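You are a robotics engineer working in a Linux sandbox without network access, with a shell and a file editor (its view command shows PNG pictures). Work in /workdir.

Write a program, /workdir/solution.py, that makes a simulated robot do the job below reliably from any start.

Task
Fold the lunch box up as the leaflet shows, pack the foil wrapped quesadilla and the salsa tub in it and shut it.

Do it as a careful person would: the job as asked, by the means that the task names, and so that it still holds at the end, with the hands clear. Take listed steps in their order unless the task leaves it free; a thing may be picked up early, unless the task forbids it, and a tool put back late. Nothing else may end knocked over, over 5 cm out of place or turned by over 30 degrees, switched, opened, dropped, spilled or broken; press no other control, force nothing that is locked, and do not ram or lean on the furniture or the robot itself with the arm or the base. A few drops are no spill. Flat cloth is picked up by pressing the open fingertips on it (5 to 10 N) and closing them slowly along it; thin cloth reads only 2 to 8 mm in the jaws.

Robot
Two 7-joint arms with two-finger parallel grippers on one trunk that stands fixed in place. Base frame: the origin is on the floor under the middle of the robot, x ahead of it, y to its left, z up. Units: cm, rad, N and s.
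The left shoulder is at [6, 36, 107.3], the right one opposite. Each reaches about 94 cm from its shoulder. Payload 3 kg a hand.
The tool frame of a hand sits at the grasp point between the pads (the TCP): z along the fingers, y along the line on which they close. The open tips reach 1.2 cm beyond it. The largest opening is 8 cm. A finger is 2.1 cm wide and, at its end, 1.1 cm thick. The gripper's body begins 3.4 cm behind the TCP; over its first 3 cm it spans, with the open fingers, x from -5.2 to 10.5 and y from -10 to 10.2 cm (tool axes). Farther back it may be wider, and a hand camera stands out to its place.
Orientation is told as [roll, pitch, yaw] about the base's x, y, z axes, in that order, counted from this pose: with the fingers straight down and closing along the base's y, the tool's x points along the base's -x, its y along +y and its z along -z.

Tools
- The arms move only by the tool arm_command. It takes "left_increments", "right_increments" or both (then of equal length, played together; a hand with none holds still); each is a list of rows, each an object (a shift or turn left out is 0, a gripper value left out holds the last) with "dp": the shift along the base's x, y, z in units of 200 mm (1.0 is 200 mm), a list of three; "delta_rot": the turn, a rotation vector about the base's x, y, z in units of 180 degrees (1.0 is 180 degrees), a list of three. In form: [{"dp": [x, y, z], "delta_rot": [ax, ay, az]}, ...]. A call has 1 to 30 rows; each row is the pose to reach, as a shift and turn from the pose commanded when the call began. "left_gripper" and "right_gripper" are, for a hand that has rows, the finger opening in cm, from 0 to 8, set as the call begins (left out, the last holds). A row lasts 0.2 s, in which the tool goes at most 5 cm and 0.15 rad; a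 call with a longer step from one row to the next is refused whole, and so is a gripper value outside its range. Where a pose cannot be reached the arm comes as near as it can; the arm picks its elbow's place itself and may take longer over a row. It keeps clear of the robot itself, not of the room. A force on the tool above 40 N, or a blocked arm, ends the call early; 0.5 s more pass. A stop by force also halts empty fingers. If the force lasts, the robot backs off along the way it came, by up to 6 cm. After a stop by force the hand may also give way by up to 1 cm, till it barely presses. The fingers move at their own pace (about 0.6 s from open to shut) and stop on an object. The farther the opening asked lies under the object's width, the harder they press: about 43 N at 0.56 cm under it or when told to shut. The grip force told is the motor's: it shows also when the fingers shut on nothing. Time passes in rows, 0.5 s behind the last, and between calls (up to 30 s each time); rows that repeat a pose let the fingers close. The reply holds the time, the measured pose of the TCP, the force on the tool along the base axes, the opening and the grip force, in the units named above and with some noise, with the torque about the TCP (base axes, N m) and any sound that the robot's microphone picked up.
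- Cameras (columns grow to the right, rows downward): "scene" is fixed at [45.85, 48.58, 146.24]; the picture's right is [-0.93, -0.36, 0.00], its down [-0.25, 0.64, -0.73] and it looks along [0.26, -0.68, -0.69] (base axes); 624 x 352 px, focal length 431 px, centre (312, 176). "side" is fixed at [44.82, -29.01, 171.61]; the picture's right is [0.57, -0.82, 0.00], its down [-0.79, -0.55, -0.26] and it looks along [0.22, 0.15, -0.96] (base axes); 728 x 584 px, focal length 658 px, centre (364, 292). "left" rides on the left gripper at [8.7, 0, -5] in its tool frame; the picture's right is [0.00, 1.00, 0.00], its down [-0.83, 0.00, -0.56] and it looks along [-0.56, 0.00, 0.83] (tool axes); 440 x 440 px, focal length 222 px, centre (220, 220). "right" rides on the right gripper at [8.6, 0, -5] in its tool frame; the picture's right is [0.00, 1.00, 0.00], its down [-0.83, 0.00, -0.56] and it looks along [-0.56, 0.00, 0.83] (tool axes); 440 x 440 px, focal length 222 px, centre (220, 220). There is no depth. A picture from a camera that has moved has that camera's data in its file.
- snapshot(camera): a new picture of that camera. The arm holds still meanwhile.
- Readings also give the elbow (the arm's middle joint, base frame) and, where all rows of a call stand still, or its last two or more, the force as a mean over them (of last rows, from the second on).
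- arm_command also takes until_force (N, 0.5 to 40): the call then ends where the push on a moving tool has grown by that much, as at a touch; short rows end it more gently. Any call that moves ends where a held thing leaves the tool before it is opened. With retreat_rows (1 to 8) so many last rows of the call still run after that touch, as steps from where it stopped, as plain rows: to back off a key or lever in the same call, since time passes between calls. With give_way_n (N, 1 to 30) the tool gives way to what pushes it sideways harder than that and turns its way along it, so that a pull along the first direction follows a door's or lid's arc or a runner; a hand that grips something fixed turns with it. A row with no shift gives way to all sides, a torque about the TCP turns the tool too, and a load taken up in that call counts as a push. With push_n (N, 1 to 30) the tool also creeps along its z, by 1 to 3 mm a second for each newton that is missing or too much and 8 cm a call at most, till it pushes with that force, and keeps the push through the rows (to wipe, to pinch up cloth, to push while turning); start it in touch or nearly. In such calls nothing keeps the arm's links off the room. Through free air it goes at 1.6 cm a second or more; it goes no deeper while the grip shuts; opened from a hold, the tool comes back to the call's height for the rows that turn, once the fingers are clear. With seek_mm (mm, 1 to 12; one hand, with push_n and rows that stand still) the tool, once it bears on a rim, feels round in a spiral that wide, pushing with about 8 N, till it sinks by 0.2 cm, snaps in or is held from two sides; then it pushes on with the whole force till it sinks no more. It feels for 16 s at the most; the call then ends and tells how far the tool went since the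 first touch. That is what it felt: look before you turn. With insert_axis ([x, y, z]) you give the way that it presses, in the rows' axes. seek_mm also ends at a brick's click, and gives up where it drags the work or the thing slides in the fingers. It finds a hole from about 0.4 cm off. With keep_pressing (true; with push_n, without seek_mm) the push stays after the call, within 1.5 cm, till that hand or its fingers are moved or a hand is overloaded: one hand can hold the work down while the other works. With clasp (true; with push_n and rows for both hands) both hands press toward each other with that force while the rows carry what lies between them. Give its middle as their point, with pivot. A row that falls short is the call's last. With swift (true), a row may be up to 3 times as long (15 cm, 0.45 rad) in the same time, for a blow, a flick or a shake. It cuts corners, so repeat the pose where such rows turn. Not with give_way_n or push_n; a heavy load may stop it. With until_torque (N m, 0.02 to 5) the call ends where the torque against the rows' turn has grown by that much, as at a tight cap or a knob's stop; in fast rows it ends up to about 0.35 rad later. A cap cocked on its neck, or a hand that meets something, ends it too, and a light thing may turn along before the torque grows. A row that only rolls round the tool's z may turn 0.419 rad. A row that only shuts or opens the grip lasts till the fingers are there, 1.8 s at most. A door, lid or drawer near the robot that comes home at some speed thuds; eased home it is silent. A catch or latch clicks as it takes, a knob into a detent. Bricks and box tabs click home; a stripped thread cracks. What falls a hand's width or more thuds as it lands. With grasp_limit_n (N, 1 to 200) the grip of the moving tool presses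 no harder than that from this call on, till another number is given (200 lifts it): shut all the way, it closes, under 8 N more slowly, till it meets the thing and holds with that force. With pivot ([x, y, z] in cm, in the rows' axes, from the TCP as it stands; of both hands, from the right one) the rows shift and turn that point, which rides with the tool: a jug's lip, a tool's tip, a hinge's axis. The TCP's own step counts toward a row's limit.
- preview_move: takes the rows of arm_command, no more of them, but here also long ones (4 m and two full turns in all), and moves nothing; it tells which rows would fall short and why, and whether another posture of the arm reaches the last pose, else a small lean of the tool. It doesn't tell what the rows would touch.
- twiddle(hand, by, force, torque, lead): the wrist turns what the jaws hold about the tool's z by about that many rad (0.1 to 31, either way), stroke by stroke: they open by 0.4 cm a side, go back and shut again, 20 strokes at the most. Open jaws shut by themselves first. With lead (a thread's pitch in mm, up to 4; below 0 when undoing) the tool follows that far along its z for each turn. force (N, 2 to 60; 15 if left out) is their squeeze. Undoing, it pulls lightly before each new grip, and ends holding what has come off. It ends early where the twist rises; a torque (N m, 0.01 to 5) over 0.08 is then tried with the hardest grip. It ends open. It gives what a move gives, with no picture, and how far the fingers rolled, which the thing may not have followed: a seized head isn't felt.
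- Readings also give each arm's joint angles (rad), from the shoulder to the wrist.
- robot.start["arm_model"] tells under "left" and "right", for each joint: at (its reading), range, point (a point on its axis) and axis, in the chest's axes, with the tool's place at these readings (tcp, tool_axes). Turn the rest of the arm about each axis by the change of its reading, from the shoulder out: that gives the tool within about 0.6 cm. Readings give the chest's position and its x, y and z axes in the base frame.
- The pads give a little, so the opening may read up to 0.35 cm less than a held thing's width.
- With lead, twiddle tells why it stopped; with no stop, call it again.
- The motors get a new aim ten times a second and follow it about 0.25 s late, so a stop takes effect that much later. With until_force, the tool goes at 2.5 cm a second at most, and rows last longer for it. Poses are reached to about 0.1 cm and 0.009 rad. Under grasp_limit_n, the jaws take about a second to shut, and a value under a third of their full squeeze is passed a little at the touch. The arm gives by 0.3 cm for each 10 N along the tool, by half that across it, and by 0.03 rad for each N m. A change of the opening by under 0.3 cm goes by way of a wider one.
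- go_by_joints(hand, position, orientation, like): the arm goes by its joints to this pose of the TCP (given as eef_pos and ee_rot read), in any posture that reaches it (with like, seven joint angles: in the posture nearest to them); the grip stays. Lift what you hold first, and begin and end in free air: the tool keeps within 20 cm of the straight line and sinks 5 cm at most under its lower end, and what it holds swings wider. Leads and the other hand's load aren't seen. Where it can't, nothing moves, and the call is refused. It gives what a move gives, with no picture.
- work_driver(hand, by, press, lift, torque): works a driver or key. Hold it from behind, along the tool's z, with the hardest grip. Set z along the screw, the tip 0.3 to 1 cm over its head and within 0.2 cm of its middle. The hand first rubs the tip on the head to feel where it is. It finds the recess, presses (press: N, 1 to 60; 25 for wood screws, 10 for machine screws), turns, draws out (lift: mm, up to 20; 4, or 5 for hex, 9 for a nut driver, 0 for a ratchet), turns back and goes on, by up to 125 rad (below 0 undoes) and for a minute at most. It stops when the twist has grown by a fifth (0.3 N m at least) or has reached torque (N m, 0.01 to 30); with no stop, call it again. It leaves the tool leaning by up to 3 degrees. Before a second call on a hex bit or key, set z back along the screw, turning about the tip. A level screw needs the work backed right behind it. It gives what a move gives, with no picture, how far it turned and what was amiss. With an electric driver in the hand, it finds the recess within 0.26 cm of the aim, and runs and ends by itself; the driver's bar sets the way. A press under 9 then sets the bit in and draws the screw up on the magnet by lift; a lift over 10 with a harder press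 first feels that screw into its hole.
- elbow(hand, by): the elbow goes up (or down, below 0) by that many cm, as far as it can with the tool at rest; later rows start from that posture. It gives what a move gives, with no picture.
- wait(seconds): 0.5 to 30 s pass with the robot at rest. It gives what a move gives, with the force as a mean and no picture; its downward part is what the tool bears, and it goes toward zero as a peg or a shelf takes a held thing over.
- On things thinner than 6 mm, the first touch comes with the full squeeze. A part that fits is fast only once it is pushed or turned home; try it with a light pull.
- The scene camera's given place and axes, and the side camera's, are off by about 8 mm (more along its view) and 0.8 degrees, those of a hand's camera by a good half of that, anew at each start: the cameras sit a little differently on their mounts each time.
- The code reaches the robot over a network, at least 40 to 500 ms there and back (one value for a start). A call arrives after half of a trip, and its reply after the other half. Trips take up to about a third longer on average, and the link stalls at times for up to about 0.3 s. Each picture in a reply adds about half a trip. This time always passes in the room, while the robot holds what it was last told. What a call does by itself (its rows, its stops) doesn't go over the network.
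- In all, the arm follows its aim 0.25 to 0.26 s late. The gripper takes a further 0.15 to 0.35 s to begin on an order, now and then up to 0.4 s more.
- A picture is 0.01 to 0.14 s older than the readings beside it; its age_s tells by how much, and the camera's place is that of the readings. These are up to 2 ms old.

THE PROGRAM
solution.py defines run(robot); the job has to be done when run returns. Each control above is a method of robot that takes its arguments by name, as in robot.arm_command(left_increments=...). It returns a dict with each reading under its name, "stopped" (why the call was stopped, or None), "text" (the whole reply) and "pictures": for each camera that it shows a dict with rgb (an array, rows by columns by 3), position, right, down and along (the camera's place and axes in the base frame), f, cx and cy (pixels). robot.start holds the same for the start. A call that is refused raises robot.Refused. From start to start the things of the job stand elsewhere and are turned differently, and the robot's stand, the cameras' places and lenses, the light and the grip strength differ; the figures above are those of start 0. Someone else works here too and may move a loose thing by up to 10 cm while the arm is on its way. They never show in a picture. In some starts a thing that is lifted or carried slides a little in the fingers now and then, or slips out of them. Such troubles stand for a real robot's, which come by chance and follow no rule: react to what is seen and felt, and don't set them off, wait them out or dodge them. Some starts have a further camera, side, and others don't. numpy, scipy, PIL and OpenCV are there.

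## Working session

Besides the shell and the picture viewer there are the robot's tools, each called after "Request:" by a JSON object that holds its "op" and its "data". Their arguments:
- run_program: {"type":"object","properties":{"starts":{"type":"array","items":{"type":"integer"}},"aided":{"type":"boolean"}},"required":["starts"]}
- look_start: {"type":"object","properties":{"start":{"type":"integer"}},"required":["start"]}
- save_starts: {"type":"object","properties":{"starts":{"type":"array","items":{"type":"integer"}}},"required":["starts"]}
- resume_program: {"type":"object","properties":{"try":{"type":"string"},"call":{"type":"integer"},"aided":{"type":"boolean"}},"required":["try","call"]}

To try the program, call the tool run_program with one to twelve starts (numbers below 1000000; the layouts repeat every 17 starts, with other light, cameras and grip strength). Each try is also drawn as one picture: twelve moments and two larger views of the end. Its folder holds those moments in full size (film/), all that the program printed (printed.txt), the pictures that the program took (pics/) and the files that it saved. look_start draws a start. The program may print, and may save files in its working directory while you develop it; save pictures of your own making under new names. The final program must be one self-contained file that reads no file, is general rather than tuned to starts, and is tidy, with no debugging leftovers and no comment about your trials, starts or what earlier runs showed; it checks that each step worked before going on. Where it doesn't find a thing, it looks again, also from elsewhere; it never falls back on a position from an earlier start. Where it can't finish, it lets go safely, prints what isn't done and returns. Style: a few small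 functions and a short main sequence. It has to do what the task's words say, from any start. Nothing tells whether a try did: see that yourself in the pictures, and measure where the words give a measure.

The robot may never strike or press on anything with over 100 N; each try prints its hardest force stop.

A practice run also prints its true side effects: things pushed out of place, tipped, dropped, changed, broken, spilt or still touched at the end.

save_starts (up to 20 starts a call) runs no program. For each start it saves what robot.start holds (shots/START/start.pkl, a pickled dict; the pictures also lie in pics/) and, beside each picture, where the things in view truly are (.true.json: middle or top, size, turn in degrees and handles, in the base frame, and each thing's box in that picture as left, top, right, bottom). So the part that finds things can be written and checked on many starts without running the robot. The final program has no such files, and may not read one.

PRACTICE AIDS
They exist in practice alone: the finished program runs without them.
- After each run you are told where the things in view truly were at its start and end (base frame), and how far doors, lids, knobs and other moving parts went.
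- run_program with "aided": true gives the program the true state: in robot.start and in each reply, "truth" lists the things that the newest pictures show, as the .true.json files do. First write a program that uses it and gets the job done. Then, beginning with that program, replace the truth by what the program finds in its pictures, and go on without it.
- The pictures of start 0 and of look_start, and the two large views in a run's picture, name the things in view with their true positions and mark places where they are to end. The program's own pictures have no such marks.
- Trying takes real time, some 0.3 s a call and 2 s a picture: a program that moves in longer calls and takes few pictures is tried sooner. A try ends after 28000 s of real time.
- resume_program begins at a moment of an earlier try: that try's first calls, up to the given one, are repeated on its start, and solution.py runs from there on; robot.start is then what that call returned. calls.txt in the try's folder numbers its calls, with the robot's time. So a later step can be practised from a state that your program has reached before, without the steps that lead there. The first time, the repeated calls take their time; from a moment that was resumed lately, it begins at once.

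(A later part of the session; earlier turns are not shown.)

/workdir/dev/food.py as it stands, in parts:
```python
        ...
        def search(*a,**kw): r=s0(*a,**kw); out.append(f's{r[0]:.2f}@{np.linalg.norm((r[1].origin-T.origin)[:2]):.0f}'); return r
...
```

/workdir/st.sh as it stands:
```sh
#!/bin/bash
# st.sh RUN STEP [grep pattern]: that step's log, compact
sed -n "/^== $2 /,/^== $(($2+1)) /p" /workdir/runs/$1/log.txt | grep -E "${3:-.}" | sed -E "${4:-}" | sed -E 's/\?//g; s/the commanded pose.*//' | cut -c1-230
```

```bash
cd /workdir; for d in runs/094_start* runs/092_start*; do echo -n "$(basename $d) "; ./st.sh $(basename $d) 8 | grep -E "roll_in:1[4-6]" | sed -n '1,3p' | sed -E 's/.*r\[/r[/; s/LFE=[0-9]+ //; s/ @.*//' | tr '\n' '#' | sed 's/#/\n            /g'; ./st.sh $(basename $d) 8 | grep -c "click_home:2" ; done 2>/dev/null | cut -c1-150
```

```text
094_start34 r[7.9 -0.7 3.2] F[-1.2 -1.1 1.7] g4.98 | BW=86 FW=92 RBE=89 RFE=90 RIW=76 ROW=90 RWT=71
            r[7.8 -0.7 3.1] F[-1.5 -0.6 0.4] g3.23 | BW=86 FW=92 RBE=89 RFE=89 RIW=86 ROW=88 RWT=72
            r[7.8 -0.7 3.1] F[-2.2 -1.3 -0.8] g1.43 | BW=86 FW=92 RBE=89 RFE=89 RIW=101 ROW=89 RWT=71
            2
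094_start36 0
094_start37 r[8.0 -0.6 3.2] F[-0.8 0.2 1.1] g4.99 | BW=86 FW=92 RBE=90 RFE=90 RIW=80 ROW=90 RWT=70
            r[7.9 -0.6 3.1] F[-1.9 -1.4 0.0] g3.18 | BW=86 FW=92 RBE=89 RFE=89 RIW=90 ROW=88 RWT=71
            r[8.0 -0.6 3.0] F[-2.3 -0.9 -1.1] g1.45 | BW=86 FW=92 RBE=89 RFE=90 RIW=105 ROW=90 RWT=70
            2
094_start40 r[8.0 -0.4 3.2] F[-0.9 0.8 1.0] g4.99 | BW=86 FW=92 RBE=89 RFE=92 RIW=78 ROW=90 RWT=72
            r[7.9 -0.4 3.1] F[-2.4 -0.4 -0.5] g3.21 | BW=86 FW=92 RBE=89 RFE=89 RIW=88 ROW=88 RWT=72
            r[7.9 -0.4 3.1] F[-1.8 0.2 -1.6] g1.47 | BW=86 FW=92 RBE=89 RFE=89 RIW=102 ROW=89 RWT=72
            2
094_start41 r[7.8 -0.5 3.2] F[-2.1 -0.3 1.7] g4.97 | BW=86 FW=92 RBE=90 RFE=90 RIW=77 ROW=90 RWT=70
            r[7.8 -0.5 3.1] F[-1.7 -1.3 -0.6] g3.21 | BW=86 FW=92 RBE=89 RFE=89 RIW=87 ROW=88 RWT=71
            r[7.8 -0.5 3.1] F[0.3 0.3 -0.7] g1.46 | BW=86 FW=92 LLW=2 RBE=89 RFE=89 RIW=102 ROW=89 RWT=70
            43
094_start42 r[8.1 -0.8 3.1] F[-1.6 -0.3 1.4] g4.95 | BW=86 FW=92 RBE=90 RFE=90 RIW=81 ROW=90 RWT=70
            r[8.1 -0.8 3.0] F[-3.3 -0.8 0.7] g3.20 | BW=86 FW=92 RBE=89 RFE=89 RIW=90 ROW=88 RWT=71
            r[8.0 -0.7 3.0] F[-1.9 0.7 -0.9] g1.48 | BW=86 FW=92 RBE=89 RFE=90 RIW=104 ROW=90 RWT=71
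            3
094_start43 r[8.1 -0.7 3.0] F[-1.5 0.2 1.9] g5.09 | BW=84 FW=92 RBE=89 RFE=90 RIW=79 ROW=90 RWT=72
            r[8.0 -0.5 3.0] F[-3.3 -1.3 -1.1] g3.20 | BW=84 FW=92 RBE=89 RFE=89 RIW=90 ROW=88 RWT=72
            r[7.9 -0.4 3.0] F[-1.7 -1.6 -1.0] g1.39 | BW=84 FW=92 RBE=89 RFE=90 RIW=103 ROW=89 RWT=71
            1
094_start44 r[8.0 -0.7 3.2] F[-1.1 -0.3 2.5] g5.07 | BW=85 FW=92 RBE=89 RFE=90 RIW=78 ROW=90 RWT=71
            r[8.0 -0.7 3.1] F[-2.6 -0.1 -0.6] g3.20 | BW=85 FW=92 RBE=89 RFE=89 RIW=91 ROW=88 RWT=70
            r[8.0 -0.5 3.1] F[-2.5 -1.0 -0.6] g1.41 | BW=85 FW=92 RBE=89 RFE=90 RIW=105 ROW=90 RWT=70
            2
094_start45 r[8.0 -0.6 3.0] F[-1.0 -0.6 0.5] g4.97 | BW=86 FW=92 LLW=2 RBE=89 RFE=90 RIW=79 ROW=90 RWT=71
            r[7.9 -0.6 3.0] F[-1.9 -0.4 0.1] g3.20 | BW=86 FW=92 LLW=2 RBE=89 RFE=89 RIW=89 ROW=88 RWT=72
            r[7.9 -0.5 3.0] F[-1.6 1.3 -1.5] g1.42 | BW=86 FW=92 RBE=89 RFE=90 RIW=102 ROW=89 RWT=71
            2
094_start46 r[8.0 -0.9 3.2] F[-1.0 -0.4 1.9] g4.98 | BW=86 FW=92 RBE=89 RFE=90 RIW=78 ROW=90 RWT=72
            r[8.0 -0.8 3.1] F[-1.8 -2.0 -1.0] g3.21 | BW=86 FW=92 RBE=89 RFE=89 RIW=90 ROW=88 RWT=72
            r[8.0 -0.8 3.1] F[-2.0 -0.6 -1.7] g1.45 | BW=86 FW=92 RBE=89 RFE=90 RIW=104 ROW=90 RWT=71
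            2
094_start47 r[8.0 -0.4 3.1] F[-1.0 0.7 1.8] g4.98 | BW=85 FW=92 LLW=2 RBE=90 RFE=91 RIW=80 ROW=90 RWT=69
            r[7.9 -0.5 3.0] F[-1.2 -1.4 0.4] g3.20 | BW=85 FW=92 LLW=2 RBE=89 RFE=89 RIW=90 ROW=88 RWT=70
            r[7.9 -0.5 3.0] F[-1.7 0.0 -1.6] g1.45 | BW=85 FW=92 LLW=2 RBE=89 RFE=90 RIW=104 ROW=89 RWT=70
            2
094_start48 r[8.1 -0.8 3.1] F[-1.8 1.1 1.3] g5.04 | BW=85 FW=92 RBE=90 RFE=90 RIW=80 ROW=90 RWT=70
            r[8.0 -0.8 3.0] F[-2.4 -1.3 0.4] g3.21 | BW=85 FW=92 RBE=89 RFE=89 RIW=91 ROW=88 RWT=71
            r[8.0 -0.6 3.0] F[-1.1 0.5 -1.7] g1.42 | BW=85 FW=92 RBE=89 RFE=90 RIW=105 ROW=90 RWT=71
            2
092_start1 r[8.0 -0.5 3.2] F[-1.4 0.4 1.9] g4.99 | BW=86 FW=92 RBE=89 RFE=90 RIW=77 ROW=90 RWT=71
            r[7.9 -0.6 3.0] F[-3.3 -0.2 0.1] g3.21 | BW=86 FW=92 RBE=89 RFE=89 RIW=88 ROW=88 RWT=71
            r[7.9 -0.6 3.0] F[-2.3 -0.5 -1.2] g1.45 | BW=86 FW=92 RBE=89 RFE=89 RIW=103 ROW=89 RWT=71
            1
092_start10 r[7.8 -0.5 3.1] F[-0.2 -0.6 0.9] g4.94 | BW=84 FW=92 LLW=2 RBE=90 RFE=90 RIW=78 ROW=90 RWT=70
            r[7.8 -0.5 3.1] F[-1.5 0.7 -0.2] g3.22 | BW=84 FW=92 RBE=89 RFE=89 RIW=88 ROW=88 RWT=71
            r[7.9 -0.5 3.1] F[-2.1 -0.2 -1.1] g1.43 | BW=84 FW=92 RBE=89 RFE=89 RIW=103 ROW=89 RWT=70
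            8
092_start11 r[8.0 -0.6 3.1] F[-0.8 -0.1 1.0] g4.97 | BW=86 FW=92 RBE=90 RFE=90 RIW=80 ROW=90 RWT=70
            r[8.0 -0.5 3.1] F[-3.1 -0.8 -0.6] g3.21 | BW=86 FW=92 RBE=89 RFE=89 RIW=90 ROW=88 RWT=71
            r[8.0 -0.4 3.0] F[-1.3 -0.3 0.2] g1.42 | BW=86 FW=92 RBE=89 RFE=90 RIW=104 ROW=89 RWT=71
            4
092_start12 0
092_start15 r[7.8 -0.6 3.1] F[-1.2 -0.3 1.9] g4.99 | BW=85 FW=92 LLW=2 RBE=89 RFE=90 RIW=76 ROW=90 RWT=71
            r[7.9 -0.6 3.1] F[-2.7 -0.5 -1.6] g3.22 | BW=85 FW=92 LLW=2 RBE=89 RFE=89 RIW=88 ROW=88 RWT=71
            r[7.8 -0.5 3.1] F[-1.9 0.3 -0.3] g1.48 | BW=85 FW=92 LLW=2 RBE=89 RFE=89 RIW=104 ROW=89 RWT=68
            2
092_start16 r[8.1 -0.6 3.2] F[-0.7 -0.1 1.5] g5.05 | BW=85 FW=92 RBE=90 RFE=90 RIW=80 ROW=90 RWT=69
            r[7.9 -0.6 3.1] F[-1.6 -0.6 -0.7] g3.22 | BW=85 FW=92 RBE=89 RFE=89 RIW=91 ROW=88 RWT=70
            r[8.0 -0.6 3.1] F[-1.6 -1.5 -0.6] g1.45 | BW=85 FW=92 RBE=89 RFE=90 RIW=106 ROW=90 RWT=70
            2
092_start4 r[8.0 -0.6 3.2] F[-1.0 0.3 2.2] g4.97 | BW=85 FW=92 RBE=89 RFE=90 RIW=78 ROW=90 RWT=71
            r[8.0 -0.6 3.1] F[-3.0 -0.5 -0.1] g3.22 | BW=85 FW=92 RBE=89 RFE=89 RIW=88 ROW=88 RWT=72
            r[8.0 -0.6 3.1] F[-1.1 -0.4 -0.9] g1.44 | BW=85 FW=92 RBE=89 RFE=89 RIW=103 ROW=89 RWT=71
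            3
092_start5 r[8.0 -0.8 3.2] F[-2.2 0.2 2.3] g4.99 | BW=84 FW=92 RBE=89 RFE=90 RIW=79 ROW=90 RWT=71
            r[8.0 -0.8 3.1] F[-2.2 -0.5 -0.2] g3.23 | BW=84 FW=92 RBE=89 RFE=89 RIW=90 ROW=88 RWT=72
            r[8.0 -0.8 3.1] F[-2.8 -0.3 -0.5] g1.47 | BW=84 FW=92 RBE=89 RFE=90 RIW=103 ROW=89 RWT=71
            4
092_start6 r[8.0 -0.4 3.2] F[-0.6 0.7 1.8] g5.05 | BW=86 FW=92 LLW=2 RBE=90 RFE=90 RIW=78 ROW=90 RWT=70
            r[7.9 -0.5 3.2] F[-2.5 0.0 0.1] g3.19 | BW=86 FW=92 LLW=2 RBE=89 RFE=89 RIW=89 ROW=88 RWT=70
            r[8.0 -0.5 3.2] F[-2.8 -0.6 -1.1] g1.41 | BW=86 FW=92 LLW=2 RBE=89 RFE=90 RIW=105 ROW=90 RWT=70
            2
092_start7 r[8.0 -0.6 3.1] F[-1.7 -1.2 1.6] g4.98 | BW=86 FW=92 RBE=89 RFE=90 RIW=78 ROW=90 RWT=71
            r[8.0 -0.6 3.0] F[-3.1 -2.6 0.2] g3.23 | BW=86 FW=92 RBE=89 RFE=89 RIW=89 ROW=88 RWT=72
            r[8.0 -0.6 3.1] F[-2.1 -1.4 -0.2] g1.49 | BW=86 FW=92 RBE=89 RFE=90 RIW=103 ROW=89 RWT=71
            2
092_start8 r[8.0 -0.6 3.1] F[-0.1 -1.2 2.0] g4.97 | BW=84 FW=92 LLW=2 RBE=89 RFE=90 RIW=79 ROW=90 RWT=71
            r[8.0 -0.5 3.1] F[-2.6 -0.3 0.4] g3.20 | BW=84 FW=92 LLW=2 RBE=89 RFE=89 RIW=89 ROW=88 RWT=72
            r[8.0 -0.5 3.1] F[-2.4 0.1 -0.4] g1.42 | BW=84 FW=92 LLW=2 RBE=89 RFE=90 RIW=103 ROW=89 RWT=71
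            2
092_start9 r[8.0 -0.9 3.0] F[-0.1 0.5 0.5] g5.03 | BW=85 FW=92 RBE=90 RFE=90 RIW=80 ROW=90 RWT=70
            r[7.9 -0.8 3.0] F[-2.1 -0.5 0.3] g3.21 | BW=85 FW=92 RBE=89 RFE=89 RIW=90 ROW=88 RWT=71
            r[7.9 -0.8 3.0] F[-2.2 -1.3 -1.2] g1.39 | BW=85 FW=92 RBE=89 RFE=90 RIW=105 ROW=90 RWT=70
            2
```

```bash
cd /workdir; cat > dev/clk.py <<'E'
import re,glob,sys,os
for d in sorted(sum([glob.glob(f'/workdir/runs/{r}_start*') for r in sys.argv[1].split(',')],[])):
    log=open(d+'/log.txt').read(); m=re.search(r'== 8 .*?(?=\n== 9|\Z)',log,re.S)
    if not m: continue
    L=[l for l in m[0].split('\n') if l.startswith('[')]; left=None; n=0
    g=lambda l,k:(re.search(r'\b'+k+r'=(-?\d+)',l) or [0,'0'])[1]
    for i,l in enumerate(L):
        if 'roll_in:16' in l: seat=re.search(r' l\[.*?\] F\[.*?\]',l)
        if 'click_home:3' in l and n<int(sys.argv[2]):
            n+=1; lf=[re.search(r' l\[(.*?)\] F\[(.*?)\]',x) for x in L[:i+1]]; lf=[x for x in lf if x][-1]
            j=i+1; r=re.search(r' r\[(.*?)\] F\[(.*?)\]',L[j]); clicks=sum(x.count('click,')+x.count(': click') for x in L[i-1:i+3])
            print(os.path.basename(d)[:3]+os.path.basename(d)[9:],n,'seat',seat[0][3:16] if n==1 else ' '*13,'l',lf[1],'F',lf[2],'| FW',g(l,'FW'),'BW',g(l,'BW'),'WT',g(l,'RWT'),'-> FW',g(L[j],'FW'),'BW',g(L[j],'BW'),'WT',g(L[j],'RWT'),'r',r[1],'F',r[2],'CLICK' if 'heard' in L[j]+L[i]+L[j+1] else '')
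E
python3 dev/clk.py 091,092,094 12
```

```text
0921 1 seat 8.8 1.8 5.8]  l 8.8 1.8 5.9 F 0.6 0.2 5.7 | FW 92 BW 86 WT 68 -> FW 91 BW 86 WT 92 r 7.9 -0.4 1.8 F 4.6 -7.9 29.9 CLICK
09210 1 seat 8.9 1.9 5.6]  l 8.7 1.9 5.8 F 0.1 0.7 6.5 | FW 92 BW 84 WT 68 -> FW 92 BW 84 WT 71 r 8.1 -0.4 1.8 F 3.3 -10.8 28.3 
09210 2 seat               l 8.8 2.0 5.8 F 1.6 0.1 4.6 | FW 92 BW 84 WT 70 -> FW 92 BW 84 WT 71 r 8.0 -0.3 1.8 F 3.7 1.1 28.4 
09210 3 seat               l 8.9 2.1 5.7 F 0.4 0.2 6.6 | FW 92 BW 84 WT 68 -> FW 92 BW 84 WT 71 r 8.0 -0.2 1.8 F 2.0 7.4 26.7 
09210 4 seat               l 8.8 2.2 6.0 F 1.5 1.0 -0.2 | FW 82 BW 83 WT 72 -> FW 83 BW 83 WT 80 r 8.0 -0.2 1.8 F 4.1 -7.9 30.3 CLICK
09211 1 seat 8.9 1.7 5.8]  l 8.9 1.8 5.8 F -0.6 1.0 5.6 | FW 92 BW 86 WT 69 -> FW 92 BW 86 WT 71 r 7.9 -0.4 1.8 F 3.7 5.5 26.6 
09211 2 seat               l 9.1 1.7 6.0 F -0.5 -0.2 2.8 | FW 90 BW 86 WT 80 -> FW 90 BW 86 WT 92 r 8.0 -0.3 1.8 F 2.8 -1.8 28.2 CLICK
09215 1 seat 8.9 1.9 5.7]  l 8.9 1.9 5.8 F -0.2 -0.5 4.4 | FW 92 BW 85 WT 67 -> FW 91 BW 85 WT 92 r 8.0 -0.4 1.8 F 5.4 -7.9 31.2 CLICK
09216 1 seat 8.9 1.8 5.7]  l 8.9 1.8 5.9 F -0.5 -0.2 3.7 | FW 91 BW 85 WT 68 -> FW 91 BW 85 WT 92 r 8.0 -0.5 1.8 F 4.6 -7.3 29.2 CLICK
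0924 1 seat 8.8 1.9 5.7]  l 8.8 1.9 5.8 F -0.2 0.3 5.4 | FW 92 BW 85 WT 69 -> FW 92 BW 85 WT 69 r 8.0 -0.4 2.1 F 4.6 -6.1 28.0 
0924 2 seat               l 8.9 1.8 6.0 F 0.7 -0.9 1.6 | FW 90 BW 85 WT 67 -> FW 89 BW 85 WT 92 r 7.9 -0.2 1.8 F 4.5 -5.8 27.6 CLICK
0925 1 seat 8.8 2.0 5.7]  l 9.0 2.0 5.8 F 0.2 0.0 5.1 | FW 92 BW 84 WT 69 -> FW 92 BW 84 WT 71 r 8.0 -0.5 1.8 F 3.9 0.1 23.3 
0925 2 seat               l 8.9 2.0 5.9 F -1.0 0.4 3.4 | FW 91 BW 84 WT 69 -> FW 91 BW 84 WT 91 r 8.0 -0.6 1.8 F 3.4 -5.1 27.6 CLICK
0926 1 seat 8.8 1.9 5.7]  l 8.8 1.8 5.8 F -0.6 0.8 5.1 | FW 92 BW 86 WT 69 -> FW 91 BW 86 WT 92 r 8.0 -0.4 1.8 F 4.0 -7.8 29.3 CLICK
0927 1 seat 8.9 1.8 5.8]  l 9.1 1.8 5.9 F -0.0 1.0 5.6 | FW 91 BW 86 WT 69 -> FW 91 BW 86 WT 92 r 8.0 -0.5 1.8 F 5.3 -5.6 26.2 CLICK
0928 1 seat 8.9 2.0 5.7]  l 8.9 2.0 5.8 F -1.0 1.1 5.9 | FW 92 BW 84 WT 68 -> FW 91 BW 84 WT 84 r 8.0 -0.5 1.8 F 3.2 -6.7 27.4 CLICK
0929 1 seat 8.8 2.0 5.7]  l 8.8 1.9 5.9 F 0.2 0.3 5.2 | FW 91 BW 85 WT 68 -> FW 91 BW 85 WT 84 r 8.0 -0.6 1.8 F 4.4 -8.6 27.5 CLICK
09434 1 seat 8.8 1.8 5.8]  l 8.9 1.7 5.9 F 1.9 0.8 5.9 | FW 91 BW 86 WT 68 -> FW 91 BW 86 WT 91 r 7.9 -0.4 1.8 F 5.4 -8.2 30.3 CLICK
09437 1 seat 8.9 1.8 5.8]  l 8.9 1.7 5.9 F 0.6 0.4 4.2 | FW 91 BW 86 WT 68 -> FW 91 BW 86 WT 92 r 8.0 -0.4 1.8 F 5.6 -7.8 27.4 CLICK
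09440 1 seat 9.0 1.8 5.7]  l 8.8 1.9 5.8 F 0.6 -0.0 4.2 | FW 92 BW 86 WT 68 -> FW 91 BW 86 WT 81 r 8.0 -0.4 1.9 F 3.6 -5.2 26.0 CLICK
09441 1 seat 8.8 1.8 5.8]  l 8.8 1.7 5.9 F -0.0 -0.1 5.8 | FW 92 BW 86 WT 68 -> FW 92 BW 86 WT 71 r 8.0 -0.5 1.8 F 5.0 6.4 28.4 
09441 2 seat               l 8.9 2.3 6.0 F 0.8 0.7 0.8 | FW 82 BW 86 WT 69 -> FW 82 BW 86 WT 69 r 8.0 -0.4 2.2 F 5.0 -10.7 27.9 
09441 3 seat               l 8.8 2.2 5.8 F 4.0 1.5 2.7 | FW 82 BW 87 WT 64 -> FW 82 BW 87 WT 70 r 7.9 -0.6 2.0 F 7.0 -8.9 27.9 
09441 4 seat               l 8.7 2.2 6.1 F 1.0 0.5 1.1 | FW 82 BW 84 WT 68 -> FW 82 BW 84 WT 68 r 8.0 -0.3 2.2 F 5.3 -9.8 28.7 
09441 5 seat               l 8.8 2.4 6.0 F 2.0 0.1 -0.4 | FW 80 BW 80 WT 59 -> FW 82 BW 82 WT 68 r 8.0 -0.2 1.9 F 5.2 -4.6 26.6 
09441 6 seat               l 8.8 3.0 5.7 F 0.4 -0.4 0.5 | FW 81 BW 81 WT 61 -> FW 81 BW 81 WT 62 r 8.0 -0.2 2.3 F -0.0 0.1 0.8 
09441 7 seat               l 8.8 3.0 5.7 F 0.4 -0.4 0.5 | FW 81 BW 81 WT 62 -> FW 81 BW 81 WT 63 r 8.0 -0.2 2.1 F 4.4 -6.2 27.7 
09441 8 seat               l 9.8 1.7 5.7 F -2.0 -1.2 5.6 | FW 92 BW 85 WT 60 -> FW 92 BW 85 WT 62 r 8.6 -0.9 1.8 F 2.8 -6.5 29.0 
09441 9 seat               l 10.0 3.2 6.0 F 0.6 -0.3 0.1 | FW 55 BW 85 WT 60 -> FW 59 BW 85 WT 61 r 8.5 -0.4 1.8 F 2.3 0.7 28.8 
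09441 10 seat               l 10.8 3.3 5.9 F -0.3 -0.4 -0.9 | FW 56 BW 70 WT 62 -> FW 56 BW 69 WT 62 r 7.6 0.1 1.9 F 1.3 4.2 28.2 
09441 11 seat               l 11.6 4.1 6.0 F 0.1 0.8 0.2 | FW 56 BW 60 WT 58 -> FW 56 BW 59 WT 58 r 6.6 0.5 1.9 F 1.6 0.5 28.2 
09441 12 seat               l 11.9 4.7 5.8 F -1.2 -0.0 -0.7 | FW 55 BW 60 WT 54 -> FW 54 BW 61 WT 57 r 6.3 0.5 1.8 F 2.3 -8.0 29.5 
09442 1 seat 8.9 1.7 5.8]  l 9.0 1.8 5.9 F -0.1 -0.5 3.2 | FW 92 BW 86 WT 69 -> FW 92 BW 86 WT 69 r 8.1 -0.6 2.1 F 3.3 -5.8 26.7 
09442 2 seat               l 8.9 1.9 6.0 F -0.2 1.1 2.5 | FW 88 BW 86 WT 74 -> FW 87 BW 86 WT 84 r 8.0 -0.5 1.8 F 3.1 -6.1 27.0 CLICK
09443 1 seat 9.1 1.9 5.7]  l 9.0 1.8 5.9 F 0.3 0.0 4.1 | FW 91 BW 84 WT 68 -> FW 91 BW 84 WT 91 r 8.0 -0.5 1.8 F 3.4 -9.1 27.7 CLICK
09444 1 seat 8.9 1.8 5.8]  l 8.9 1.8 5.9 F -1.0 0.5 5.3 | FW 91 BW 85 WT 65 -> FW 91 BW 85 WT 67 r 7.9 -0.4 2.3 F -1.4 0.0 -0.4 CLICK
09444 2 seat               l 8.9 1.8 5.9 F -1.0 0.5 5.3 | FW 91 BW 85 WT 67 -> FW 91 BW 85 WT 85 r 8.0 -0.3 1.8 F 3.2 -5.2 29.0 CLICK
09445 1 seat 8.8 1.8 5.8]  l 9.0 1.6 6.0 F -0.1 0.5 2.7 | FW 90 BW 86 WT 69 -> FW 90 BW 86 WT 92 r 8.0 -0.5 1.8 F 2.8 -8.3 29.2 CLICK
09446 1 seat 9.2 1.9 5.8]  l 9.2 1.8 5.9 F -0.1 -0.1 5.0 | FW 91 BW 86 WT 69 -> FW 91 BW 86 WT 92 r 8.0 -0.7 1.8 F 6.1 -7.2 28.6 CLICK
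09447 1 seat 8.8 1.8 5.7]  l 8.8 1.8 5.9 F -0.7 0.2 5.8 | FW 91 BW 85 WT 68 -> FW 91 BW 85 WT 92 r 8.0 -0.4 1.8 F 4.4 -7.3 29.0 CLICK
09448 1 seat 9.0 1.8 5.7]  l 8.9 1.8 5.9 F -0.3 0.1 1.8 | FW 91 BW 85 WT 67 -> FW 90 BW 85 WT 68 r 8.0 -0.5 2.3 F -0.1 -0.1 -0.6 CLICK
09448 2 seat               l 8.9 1.8 5.9 F -1.4 1.9 2.7 | FW 90 BW 85 WT 68 -> FW 89 BW 85 WT 82 r 8.0 -0.4 1.9 F 2.2 -6.6 27.6 CLICK
```

```bash
cd /workdir; ./st.sh 094_start46 3 | grep -vE "survey|clear_hands|drag" | sed -n 4,50p | cut -c1-200; echo; for d in runs/094_start*; do echo -n "$(basename $d) "; ./st.sh $(basename $d) 3 | grep -E "lift_front:1[37]" | sed -n '2,4p' | grep -E "lift_front:17" | cut -c1-150; done
```

```text
[43] bring_to_edge:4 r[11.4 9.7 24.2] F[0.2 -0.3 -0.3] g4.73 |  @48.9,-0.8,-123
[44] bring_to_edge:5 |  @48.9,-0.8,-123
[45] bring_to_edge:5 |  @48.9,-0.8,-123
   FIT bring_to_edge:5 lunch box q=0.95 err [-0.04 -0.11 -0.03] -0.2 prior [ 0.05 -0.08]
[54] bring_to_edge:4 l[16.1 1.0 24.2] F[0.5 -0.9 0.8] g0.00 |  @42.5,-12.0,-88
[55] bring_to_edge:4 l[15.9 2.8 24.2] F[0.1 0.1 0.5] g0.00 |  @42.5,-12.0,-88
[56] bring_to_edge:4 r[18.7 3.3 24.1] F[-0.0 -0.5 0.1] g0.01 |  @42.5,-12.0,-88
[57] bring_to_edge:4 r[14.1 1.7 24.1] F[-0.1 0.3 -0.2] g0.01 |  @42.5,-12.0,-88
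[58] bring_to_edge:5 |  @42.5,-12.0,-88
[59] bring_to_edge:5 |  @42.5,-12.0,-88
   FIT bring_to_edge:5 lunch box q=0.96 err [-0.09 -0.02 -0.03] 0.3 prior [-0.  -0.1]
[66] bring_to_edge:4 l[15.5 5.8 24.2] F[0.4 -0.1 0.1] g0.00 |  @38.5,-9.6,-89
[67] bring_to_edge:4 r[14.5 5.3 24.2] F[0.2 -0.4 -0.3] g0.01 |  @38.5,-9.6,-89
[68] bring_to_edge:5 |  @38.5,-9.6,-89
[69] bring_to_edge:5 |  @38.5,-9.6,-89
   FIT bring_to_edge:5 lunch box q=0.88 err [-0.07 -0.08 -0.03] 0.3 prior [-0.4  -0.09]
[76] bring_to_edge:4 l[17.5 3.2 24.1] F[0.0 -0.3 -0.4] g0.00 |  @36.8,-8.8,-90
[77] bring_to_edge:4 l[14.8 7.2 24.2] F[-0.5 -0.1 0.3] g0.00 |  @36.8,-8.8,-90
[78] bring_to_edge:4 r[17.6 2.9 24.1] F[-0.6 -0.1 -0.7] g0.01 |  @36.8,-8.8,-90
[79] bring_to_edge:4 r[15.2 7.2 24.2] F[0.9 -0.5 -0.2] g0.01 |  @36.8,-8.8,-90
[80] bring_to_edge:5 |  @36.8,-8.8,-90
[81] bring_to_edge:5 |  @36.8,-8.8,-90
   FIT bring_to_edge:5 lunch box q=0.85 err [-0.02 -0.03 -0.03] -0.3 prior [-0.  0.]
[82] lift_front:9 l[14.8 7.2 24.2] F[0.9 -0.4 1.1] g7.00 |  @36.8,-8.8,-90
[83] lift_front:9 l[6.3 -10.8 11.5] F[-1.2 0.4 0.0] g7.00 r[15.2 7.2 24.1] F[0.0 0.2 -0.4] g0.01 |  @36.8,-8.8,-90
[84] lift_front:9 l[6.3 -10.7 5.5] F[0.2 -0.6 0.5] g7.00 |  @36.8,-8.8,-90
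[85] lift_front:10 r[15.2 7.2 24.2] F[-0.0 -0.2 -0.4] g8.00 |  @36.8,-8.8,-90
[86] lift_front:10 r[6.1 5.8 9.3] F[-0.2 -0.3 0.0] g8.00 |  @36.8,-8.8,-90
[87] lift_front:10 l[6.3 -10.7 5.5] F[0.5 0.1 -0.3] g7.00 r[6.1 5.7 5.3] F[0.4 0.9 -0.2] g8.00 |  @36.8,-8.8,-90
[88] lift_front:11 r[6.1 5.6 2.1] F[0.6 -0.2 -0.3] g8.00 |  @36.8,-8.8,-90
[89] lift_front:11 r[6.1 5.7 2.0] F[0.1 -0.2 -0.1] g8.00 |  @36.8,-8.8,-90
[90] lift_front:12 l[6.3 -7.1 1.0] F[0.3 0.4 -0.4] g7.00 |  @37.3,-8.9,-91
[91] lift_front:13 r[5.9 5.3 1.5] F[-0.1 -5.0 16.8] g8.00 |  @37.3,-8.9,-91
[92] lift_front:13 r[5.9 5.3 1.5] F[3.2 -4.8 26.8] g8.00 |  @37.3,-8.9,-91
[93] lift_front:13 r[5.9 5.3 1.5] F[-1.0 -0.9 22.1] g8.00 |  @37.3,-8.9,-91
[94] lift_front:13 r[5.9 5.3 1.5] F[1.7 -0.6 27.5] g8.00 |  @37.3,-8.9,-91
[95] lift_front:17 l[6.1 -4.4 4.7] F[-0.8 -6.3 1.6] g7.08 r[5.9 5.4 1.5] F[1.4 1.0 27.0] g7.99 | FW=59 @37.5,-8.8,-92
[96] lift_front:19 l[6.2 -5.3 4.5] F[-1.2 -4.0 1.3] g4.55 r[5.9 5.4 1.5] F[1.7 1.5 25.9] g7.99 | FW=63 @37.5,-8.8,-92
[97] lift_front:19 l[6.1 -6.5 4.0] F[0.2 -2.6 0.2] g2.07 r[5.9 5.4 1.5] F[2.5 1.4 26.9] g7.99 | FW=62 @37.5,-8.8,-92
[98] lift_front:19 l[6.1 -6.6 4.0] F[-3.6 4.7 3.3] g0.26 r[6.0 5.3 1.5] F[-0.0 0.5 27.8] g7.99 | FW=70 @37.4,-8.8,-91
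[99] raise_front:9 l[6.2 -6.6 4.0] F[-0.2 -0.4 1.2] g0.26 r[5.9 5.3 1.6] F[-1.5 0.1 0.7] g8.00 | FW=70 @37.3,-8.8,-91
   STOP stopped in row 3 (right hand): the force on the tool passed its limit at 40 N (the readings are from after the stop); the commande | 
   FAILED check:2 stopped in row 3 (right hand): the force on the tool passed its limit at 40 N (the readings are from after the stop); 
   NOTE left hand out of reach, approached as far as the arm can: row 2 (row 2: the arm would meet the other arm; short by 1.5 cm and 0.0 rad)
   FIT recover lunch box True [-0.03 -0.09 -0.03] 0 front 36/39 back 1/0 lid 0/0 left side -0/0 right side 1/1
   FIT recover:9 quesadilla q=0.96 err [ 0.06  0.05 -0.03] -0.8 prior [-0.31  0.05]
   FIT recover:9 salsa tub q=0.95 err [ 0.05  0.02 -0.03] 60.8 prior [-0.09  0.05]

094_start34 094_start36 [85] lift_front:17 l[6.1 -4.5 4.5] F[-0.1 -5.0 1.1] g7.07 r[5.9 5.3 1.5] F[0.6 4.1 23.8] g8.00 | FW=57 @38.1,-8.7,-94
094_start37 [102] lift_front:17 l[5.9 -4.3 4.6] F[1.5 -5.6 1.7] g7.10 r[6.1 5.4 1.6] F[2.3 2.6 23.9] g7.99 | FW=59 @43.0,-8.5,-91
094_start40 [102] lift_front:17 l[6.1 -4.8 4.6] F[0.6 -5.1 1.1] g7.04 r[5.8 5.4 1.5] F[1.6 4.5 25.7] g7.95 | FW=54 @38.7,-9.4,-92
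094_start41 094_start42 [85] lift_front:17 l[6.0 -4.5 4.7] F[0.6 -4.8 -0.4] g7.10 r[6.0 5.2 1.5] F[-0.1 2.5 22.9] g7.93 | FW=57 @38.3,-8.7,-94
094_start43 094_start44 094_start45 094_start46 094_start47 094_start48 [115] lift_front:17 l[6.1 -4.4 4.7] F[-1.1 -4.9 1.6] g7.01 r[6.0 5.5 1.5] F[-0.3 1.8 25.7] g8.00 | FW=59 @33.5,-9.2,-89
```

```bash
cd /workdir; grep -A3 "^\[99\]" runs/094_start46/log.txt | cut -c1-600; for s in 12 7 0 3; do V=1 python3 dev/m2.py $s 3 3 | grep -E "lift_front:1[3-9]|raise_front:(9|10|11|12|13)|arms" | cut -c1-230 | awk '!seen[$1]++ || /arms/'; done; grep -n "def apart" -A32 dev/mock.py
```

```text
[99] raise_front:9 l[6.2 -6.6 4.0] F[-0.2 -0.4 1.2] g0.26 r[5.9 5.3 1.6] F[-1.5 0.1 0.7] g8.00 | FW=70 @37.3,-8.8,-91
   STOP stopped in row 3 (right hand): the force on the tool passed its limit at 40 N (the readings are from after the stop); the commande | 
   FAILED check:2 stopped in row 3 (right hand): the force on the tool passed its limit at 40 N (the readings are from after the stop); the commanded pose is now the measured one
[100] clear_hands:7 | FW=70 @37.3,-8.8,-91
       lift_front:13<raise_front:4 ar r [ 43.  -15.1  75.1] q[ 0.1  0.5  0.3  2.6 -0.5  0.1 -0.8] 7.6 -44.5
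       lift_front:17<raise_front:4 ar l [34.  -2.7 78.6] q[ 0.4  0.4  0.4  2.4 -1.6  0.3  0.7] 6.1 -43.4
       lift_front:19<raise_front:4 ar l [33.  -2.7 78.4] q[ 0.4  0.4  0.4  2.4 -1.6  0.3  0.7] 6.4 -43.4
       lift_off:1<raise_front:9 ar r [ 43.  -15.1  75.5] q[ 0.   0.5  0.3  2.6 -0.5  0.1 -0.8] 7.1 -44.3
       raise_front:10 ar r [ 46.1 -20.4  77. ] q[0.1 0.5 0.2 2.2 0.1 0.9 0.3] 10.6 -46.8
       stand_on:1<raise_front:11 ar r [ 46.1 -20.4  76.3] q[0.1 0.5 0.2 2.2 0.1 0.9 0.3] 12.4 -43.9
       stand_on:2<raise_front:11 ar r [ 46.1 -20.4  75.5] q[0.1 0.5 0.2 2.2 0.1 0.9 0.3] 12.0 -43.8
       raise_front:12 ar l [31.7 -2.7 81.4] q[ 0.5  0.3  0.4  2.5 -1.6  0.3  0.8] 5.2 -43.7
       lift_off:1<raise_front:13 ar r [ 46.1 -20.4  75.9] q[0.1 0.5 0.2 2.2 0.1 0.9 0.3] 9.6 -43.8
    12 lift_front:13<raise_front:4 j6=0.05;
       lift_front:13<raise_front:4 ar r [ 38.  -15.1  75.1] q[ 0.2  0.4  0.2  2.7 -0.5 -0.  -0.7] 7.6 -42.9
       lift_front:17<raise_front:4 ar l [29.  -2.7 78.6] q[ 0.5  0.4  0.4  2.5 -1.6  0.3  0.8] 6.1 -41.3
       lift_front:19<raise_front:4 ar l [28.  -2.7 78.4] q[ 0.5  0.4  0.4  2.5 -1.7  0.3  0.9] 6.4 -41.3
       lift_off:1<raise_front:9 ar r [ 38.  -15.1  75.5] q[ 0.2  0.4  0.2  2.7 -0.5 -0.  -0.7] 7.1 -42.5
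       raise_front:10 ar r [ 41.1 -20.4  77. ] q[0.1 0.4 0.3 2.4 0.1 0.8 0.3] 10.6 -46.3
       stand_on:1<raise_front:11 ar r [ 41.1 -20.4  76.3] q[0.1 0.4 0.3 2.4 0.1 0.8 0.3] 12.5 -44.1
       stand_on:2<raise_front:11 ar r [ 41.1 -20.4  75.5] q[0.1 0.5 0.3 2.4 0.1 0.8 0.3] 12.1 -44.1
       raise_front:12 ar l [26.7 -2.7 81.4] q[ 0.5  0.3  0.5  2.6 -1.6  0.3  0.9] 5.4 -43.9
       lift_off:1<raise_front:13 ar r [ 41.1 -20.4  75.9] q[0.1 0.5 0.3 2.4 0.1 0.8 0.3] 9.7 -44.1
    7 lift_front:13<raise_front:4 j6=0.0;
       lift_front:13<raise_front:4 ar r [ 53.  -15.1  75.1] q[-0.   0.6  0.3  2.3 -0.3  0.3 -1. ] 7.1 -45.2
       lift_front:17<raise_front:4 ar l [44.  -2.7 78.6] q[ 0.3  0.6  0.3  2.2 -1.4  0.2  0.3] 5.5 -44.8
       lift_front:19<raise_front:4 ar l [43.  -2.7 78.4] q[ 0.4  0.5  0.3  2.3 -1.4  0.2  0.4] 5.7 -44.8
       lift_off:1<raise_front:9 ar r [ 53.  -15.1  75.5] q[-0.   0.6  0.3  2.3 -0.3  0.3 -1. ] 6.3 -45.1
       raise_front:10 ar r [ 56.1 -20.4  77. ] q[0.2 0.7 0.1 1.9 0.1 1.1 0.2] 9.1 -46.4
       stand_on:1<raise_front:11 ar r [ 56.1 -20.4  76.3] q[0.2 0.7 0.1 1.9 0.1 1.1 0.2] 12.1 -42.2
       stand_on:2<raise_front:11 ar r [ 56.1 -20.4  75.5] q[0.2 0.7 0.1 1.8 0.1 1.1 0.2] 11.6 -42.1
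       raise_front:12 ar l [41.7 -2.7 81.4] q[ 0.4  0.4  0.3  2.3 -1.5  0.2  0.5] 4.7 -42.0
       lift_off:1<raise_front:13 ar r [ 56.1 -20.4  75.9] q[0.2 0.7 0.1 1.9 0.1 1.1 0.2] 9.3 -42.1
       lift_front:13<raise_front:4 ar r [ 48.  -15.1  75.1] q[ 0.   0.5  0.3  2.5 -0.4  0.2 -0.9] 7.6 -45.0
       lift_front:17<raise_front:4 ar l [39.  -2.7 78.6] q[ 0.4  0.5  0.4  2.3 -1.5  0.2  0.5] 6.1 -44.3
       lift_front:19<raise_front:4 ar l [38.  -2.7 78.4] q[ 0.4  0.5  0.4  2.3 -1.5  0.2  0.6] 6.4 -44.3
       lift_off:1<raise_front:9 ar r [ 48.  -15.1  75.5] q[ 0.   0.5  0.3  2.5 -0.4  0.2 -0.9] 7.1 -44.8
       raise_front:10 ar r [ 51.1 -20.4  77. ] q[0.2 0.6 0.1 2.1 0.1 1.  0.2] 9.8 -46.6
       stand_on:1<raise_front:11 ar r [ 51.1 -20.4  76.3] q[0.2 0.6 0.1 2.1 0.1 1.  0.2] 12.2 -42.9
       stand_on:2<raise_front:11 ar r [ 51.1 -20.4  75.5] q[0.2 0.6 0.1 2.  0.1 1.  0.2] 11.8 -42.9
       raise_front:12 ar l [36.7 -2.7 81.4] q[ 0.4  0.4  0.3  2.4 -1.5  0.3  0.6] 4.9 -42.7
       lift_off:1<raise_front:13 ar r [ 51.1 -20.4  75.9] q[0.2 0.6 0.1 2.1 0.1 1.  0.2] 9.4 -42.8
    3 lift_front:13<raise_front:4 j6=0.14;
40:    def apart(s, q=None):
41-        q = q or s.q; (n, c, r), (m, d, t) = [s.balls(h, q[h]) for h in ('left', 'right')]
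42-        D = np.linalg.norm(c[:, None]-d, axis=2)-r[:, None]-t
43-        H = np.isin(n, ('hand', 'cam'))[:, None] & np.isin(m, ('hand', 'cam')); D = D+H*30
44-        i, j = np.unravel_index(D.argmin(), D.shape); return round(D[i, j], 1), n[i], m[j]
45-    def check(s):
46-        w = s.worst; w['arms'] = min(w['arms'], s.apart()); n, c, r = s.balls('right', s.q['right']); w['elbow'] = min(w['elbow'], round((c[:, 1]-r).min(), 1))
47-        for h, q in s.q.items():
48-            rg = np.array(s.M[h]['range']); d = np.minimum(q-rg[:, 0], rg[:, 1]-q); w['lim'] = min(w['lim'], (round(d.min(), 2), h[0], int(d.argmin())+1))
49-        if s.hook: s.hook(s)
50-    def reply(s):
51-        r = dict(stopped=None, text='', time_s=s.t, truth=s.truth, pictures={})
52-        for h, q in s.q.items():
53-            p, R = s.cmd[h]
54-            r.update({h+'_eef_pos': p, h+'_ee_rot': Rot.from_matrix(R @ DOWN).as_euler('xyz'), h+'_contact_force': np.zeros(3), h+'_finger_gap': s.gap[h], h+'_joint angles': q, h+'_grasp_force': 0, h+'_elbow': s.fk(h, q)[4][3], h+'_wrist_torque': np.zeros(3)})
55-        return r
56-    def arm_command(s, **a):
57-        hs = [h for h in s.q if h+'_increments' in a]; c0 = dict(s.cmd)
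58-        for h in hs: s.gap[h] = a.get(h+'_gripper', s.gap[h])
59-        for i in range(len(a[hs[0]+'_increments'])):
60-            for h in hs:
61-                row = a[h+'_increments'][i]; s.cmd[h] = (c0[h][0]+20*np.array(row.get('dp', [0]*3)), Rot.from_rotvec(np.pi*np.array(row.get('delta_rot', [0]*3))).as_matrix() @ c0[h][1])
62-                q, e = s.solve(h, s.q[h], *s.cmd[h], n=8); s.worst['speed'] = max(s.worst['speed'], round(np.abs(q-s.q[h]).max(), 2)); s.q[h] = q; s.worst['j6'] = min(s.worst.get('j6', 9), round(abs(q[5]), 2)); s.worst['err'] = max(s.worst['err'], round(e, 1))
63-            s.t += .2; s.check()
64-        s.t += .6; return s.reply()
65-    def go_by_joints(s, hand, position, orientation, like):
66-        s.cmd[hand] = (np.array(position), Rot.from_euler('xyz', orientation).as_matrix() @ DOWN); q0 = s.q[hand]
67-        q, e = s.solve(hand, np.array(like), *s.cmd[hand], like=np.array(like), n=80); s.worst['err'] = max(s.worst['err'], round(e, 1)); keep = s.cmd[hand]
68-        for f in np.linspace(0, 1, 9)[1:]: s.q[hand] = q0+(q-q0)*f; s.cmd[hand] = s.fk(hand, s.q[hand])[:2]; s.check()
69-        s.cmd[hand] = keep; s.t += 2; return s.reply()
70-    def snapshot(s, camera): return dict(text='', stopped=None, truth=s.truth, pictures={camera: s.S['pictures'][camera]})
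71-    def preview_move(s, **a): return s.reply()
72-    def put(s, c, yaw, **ang):
```

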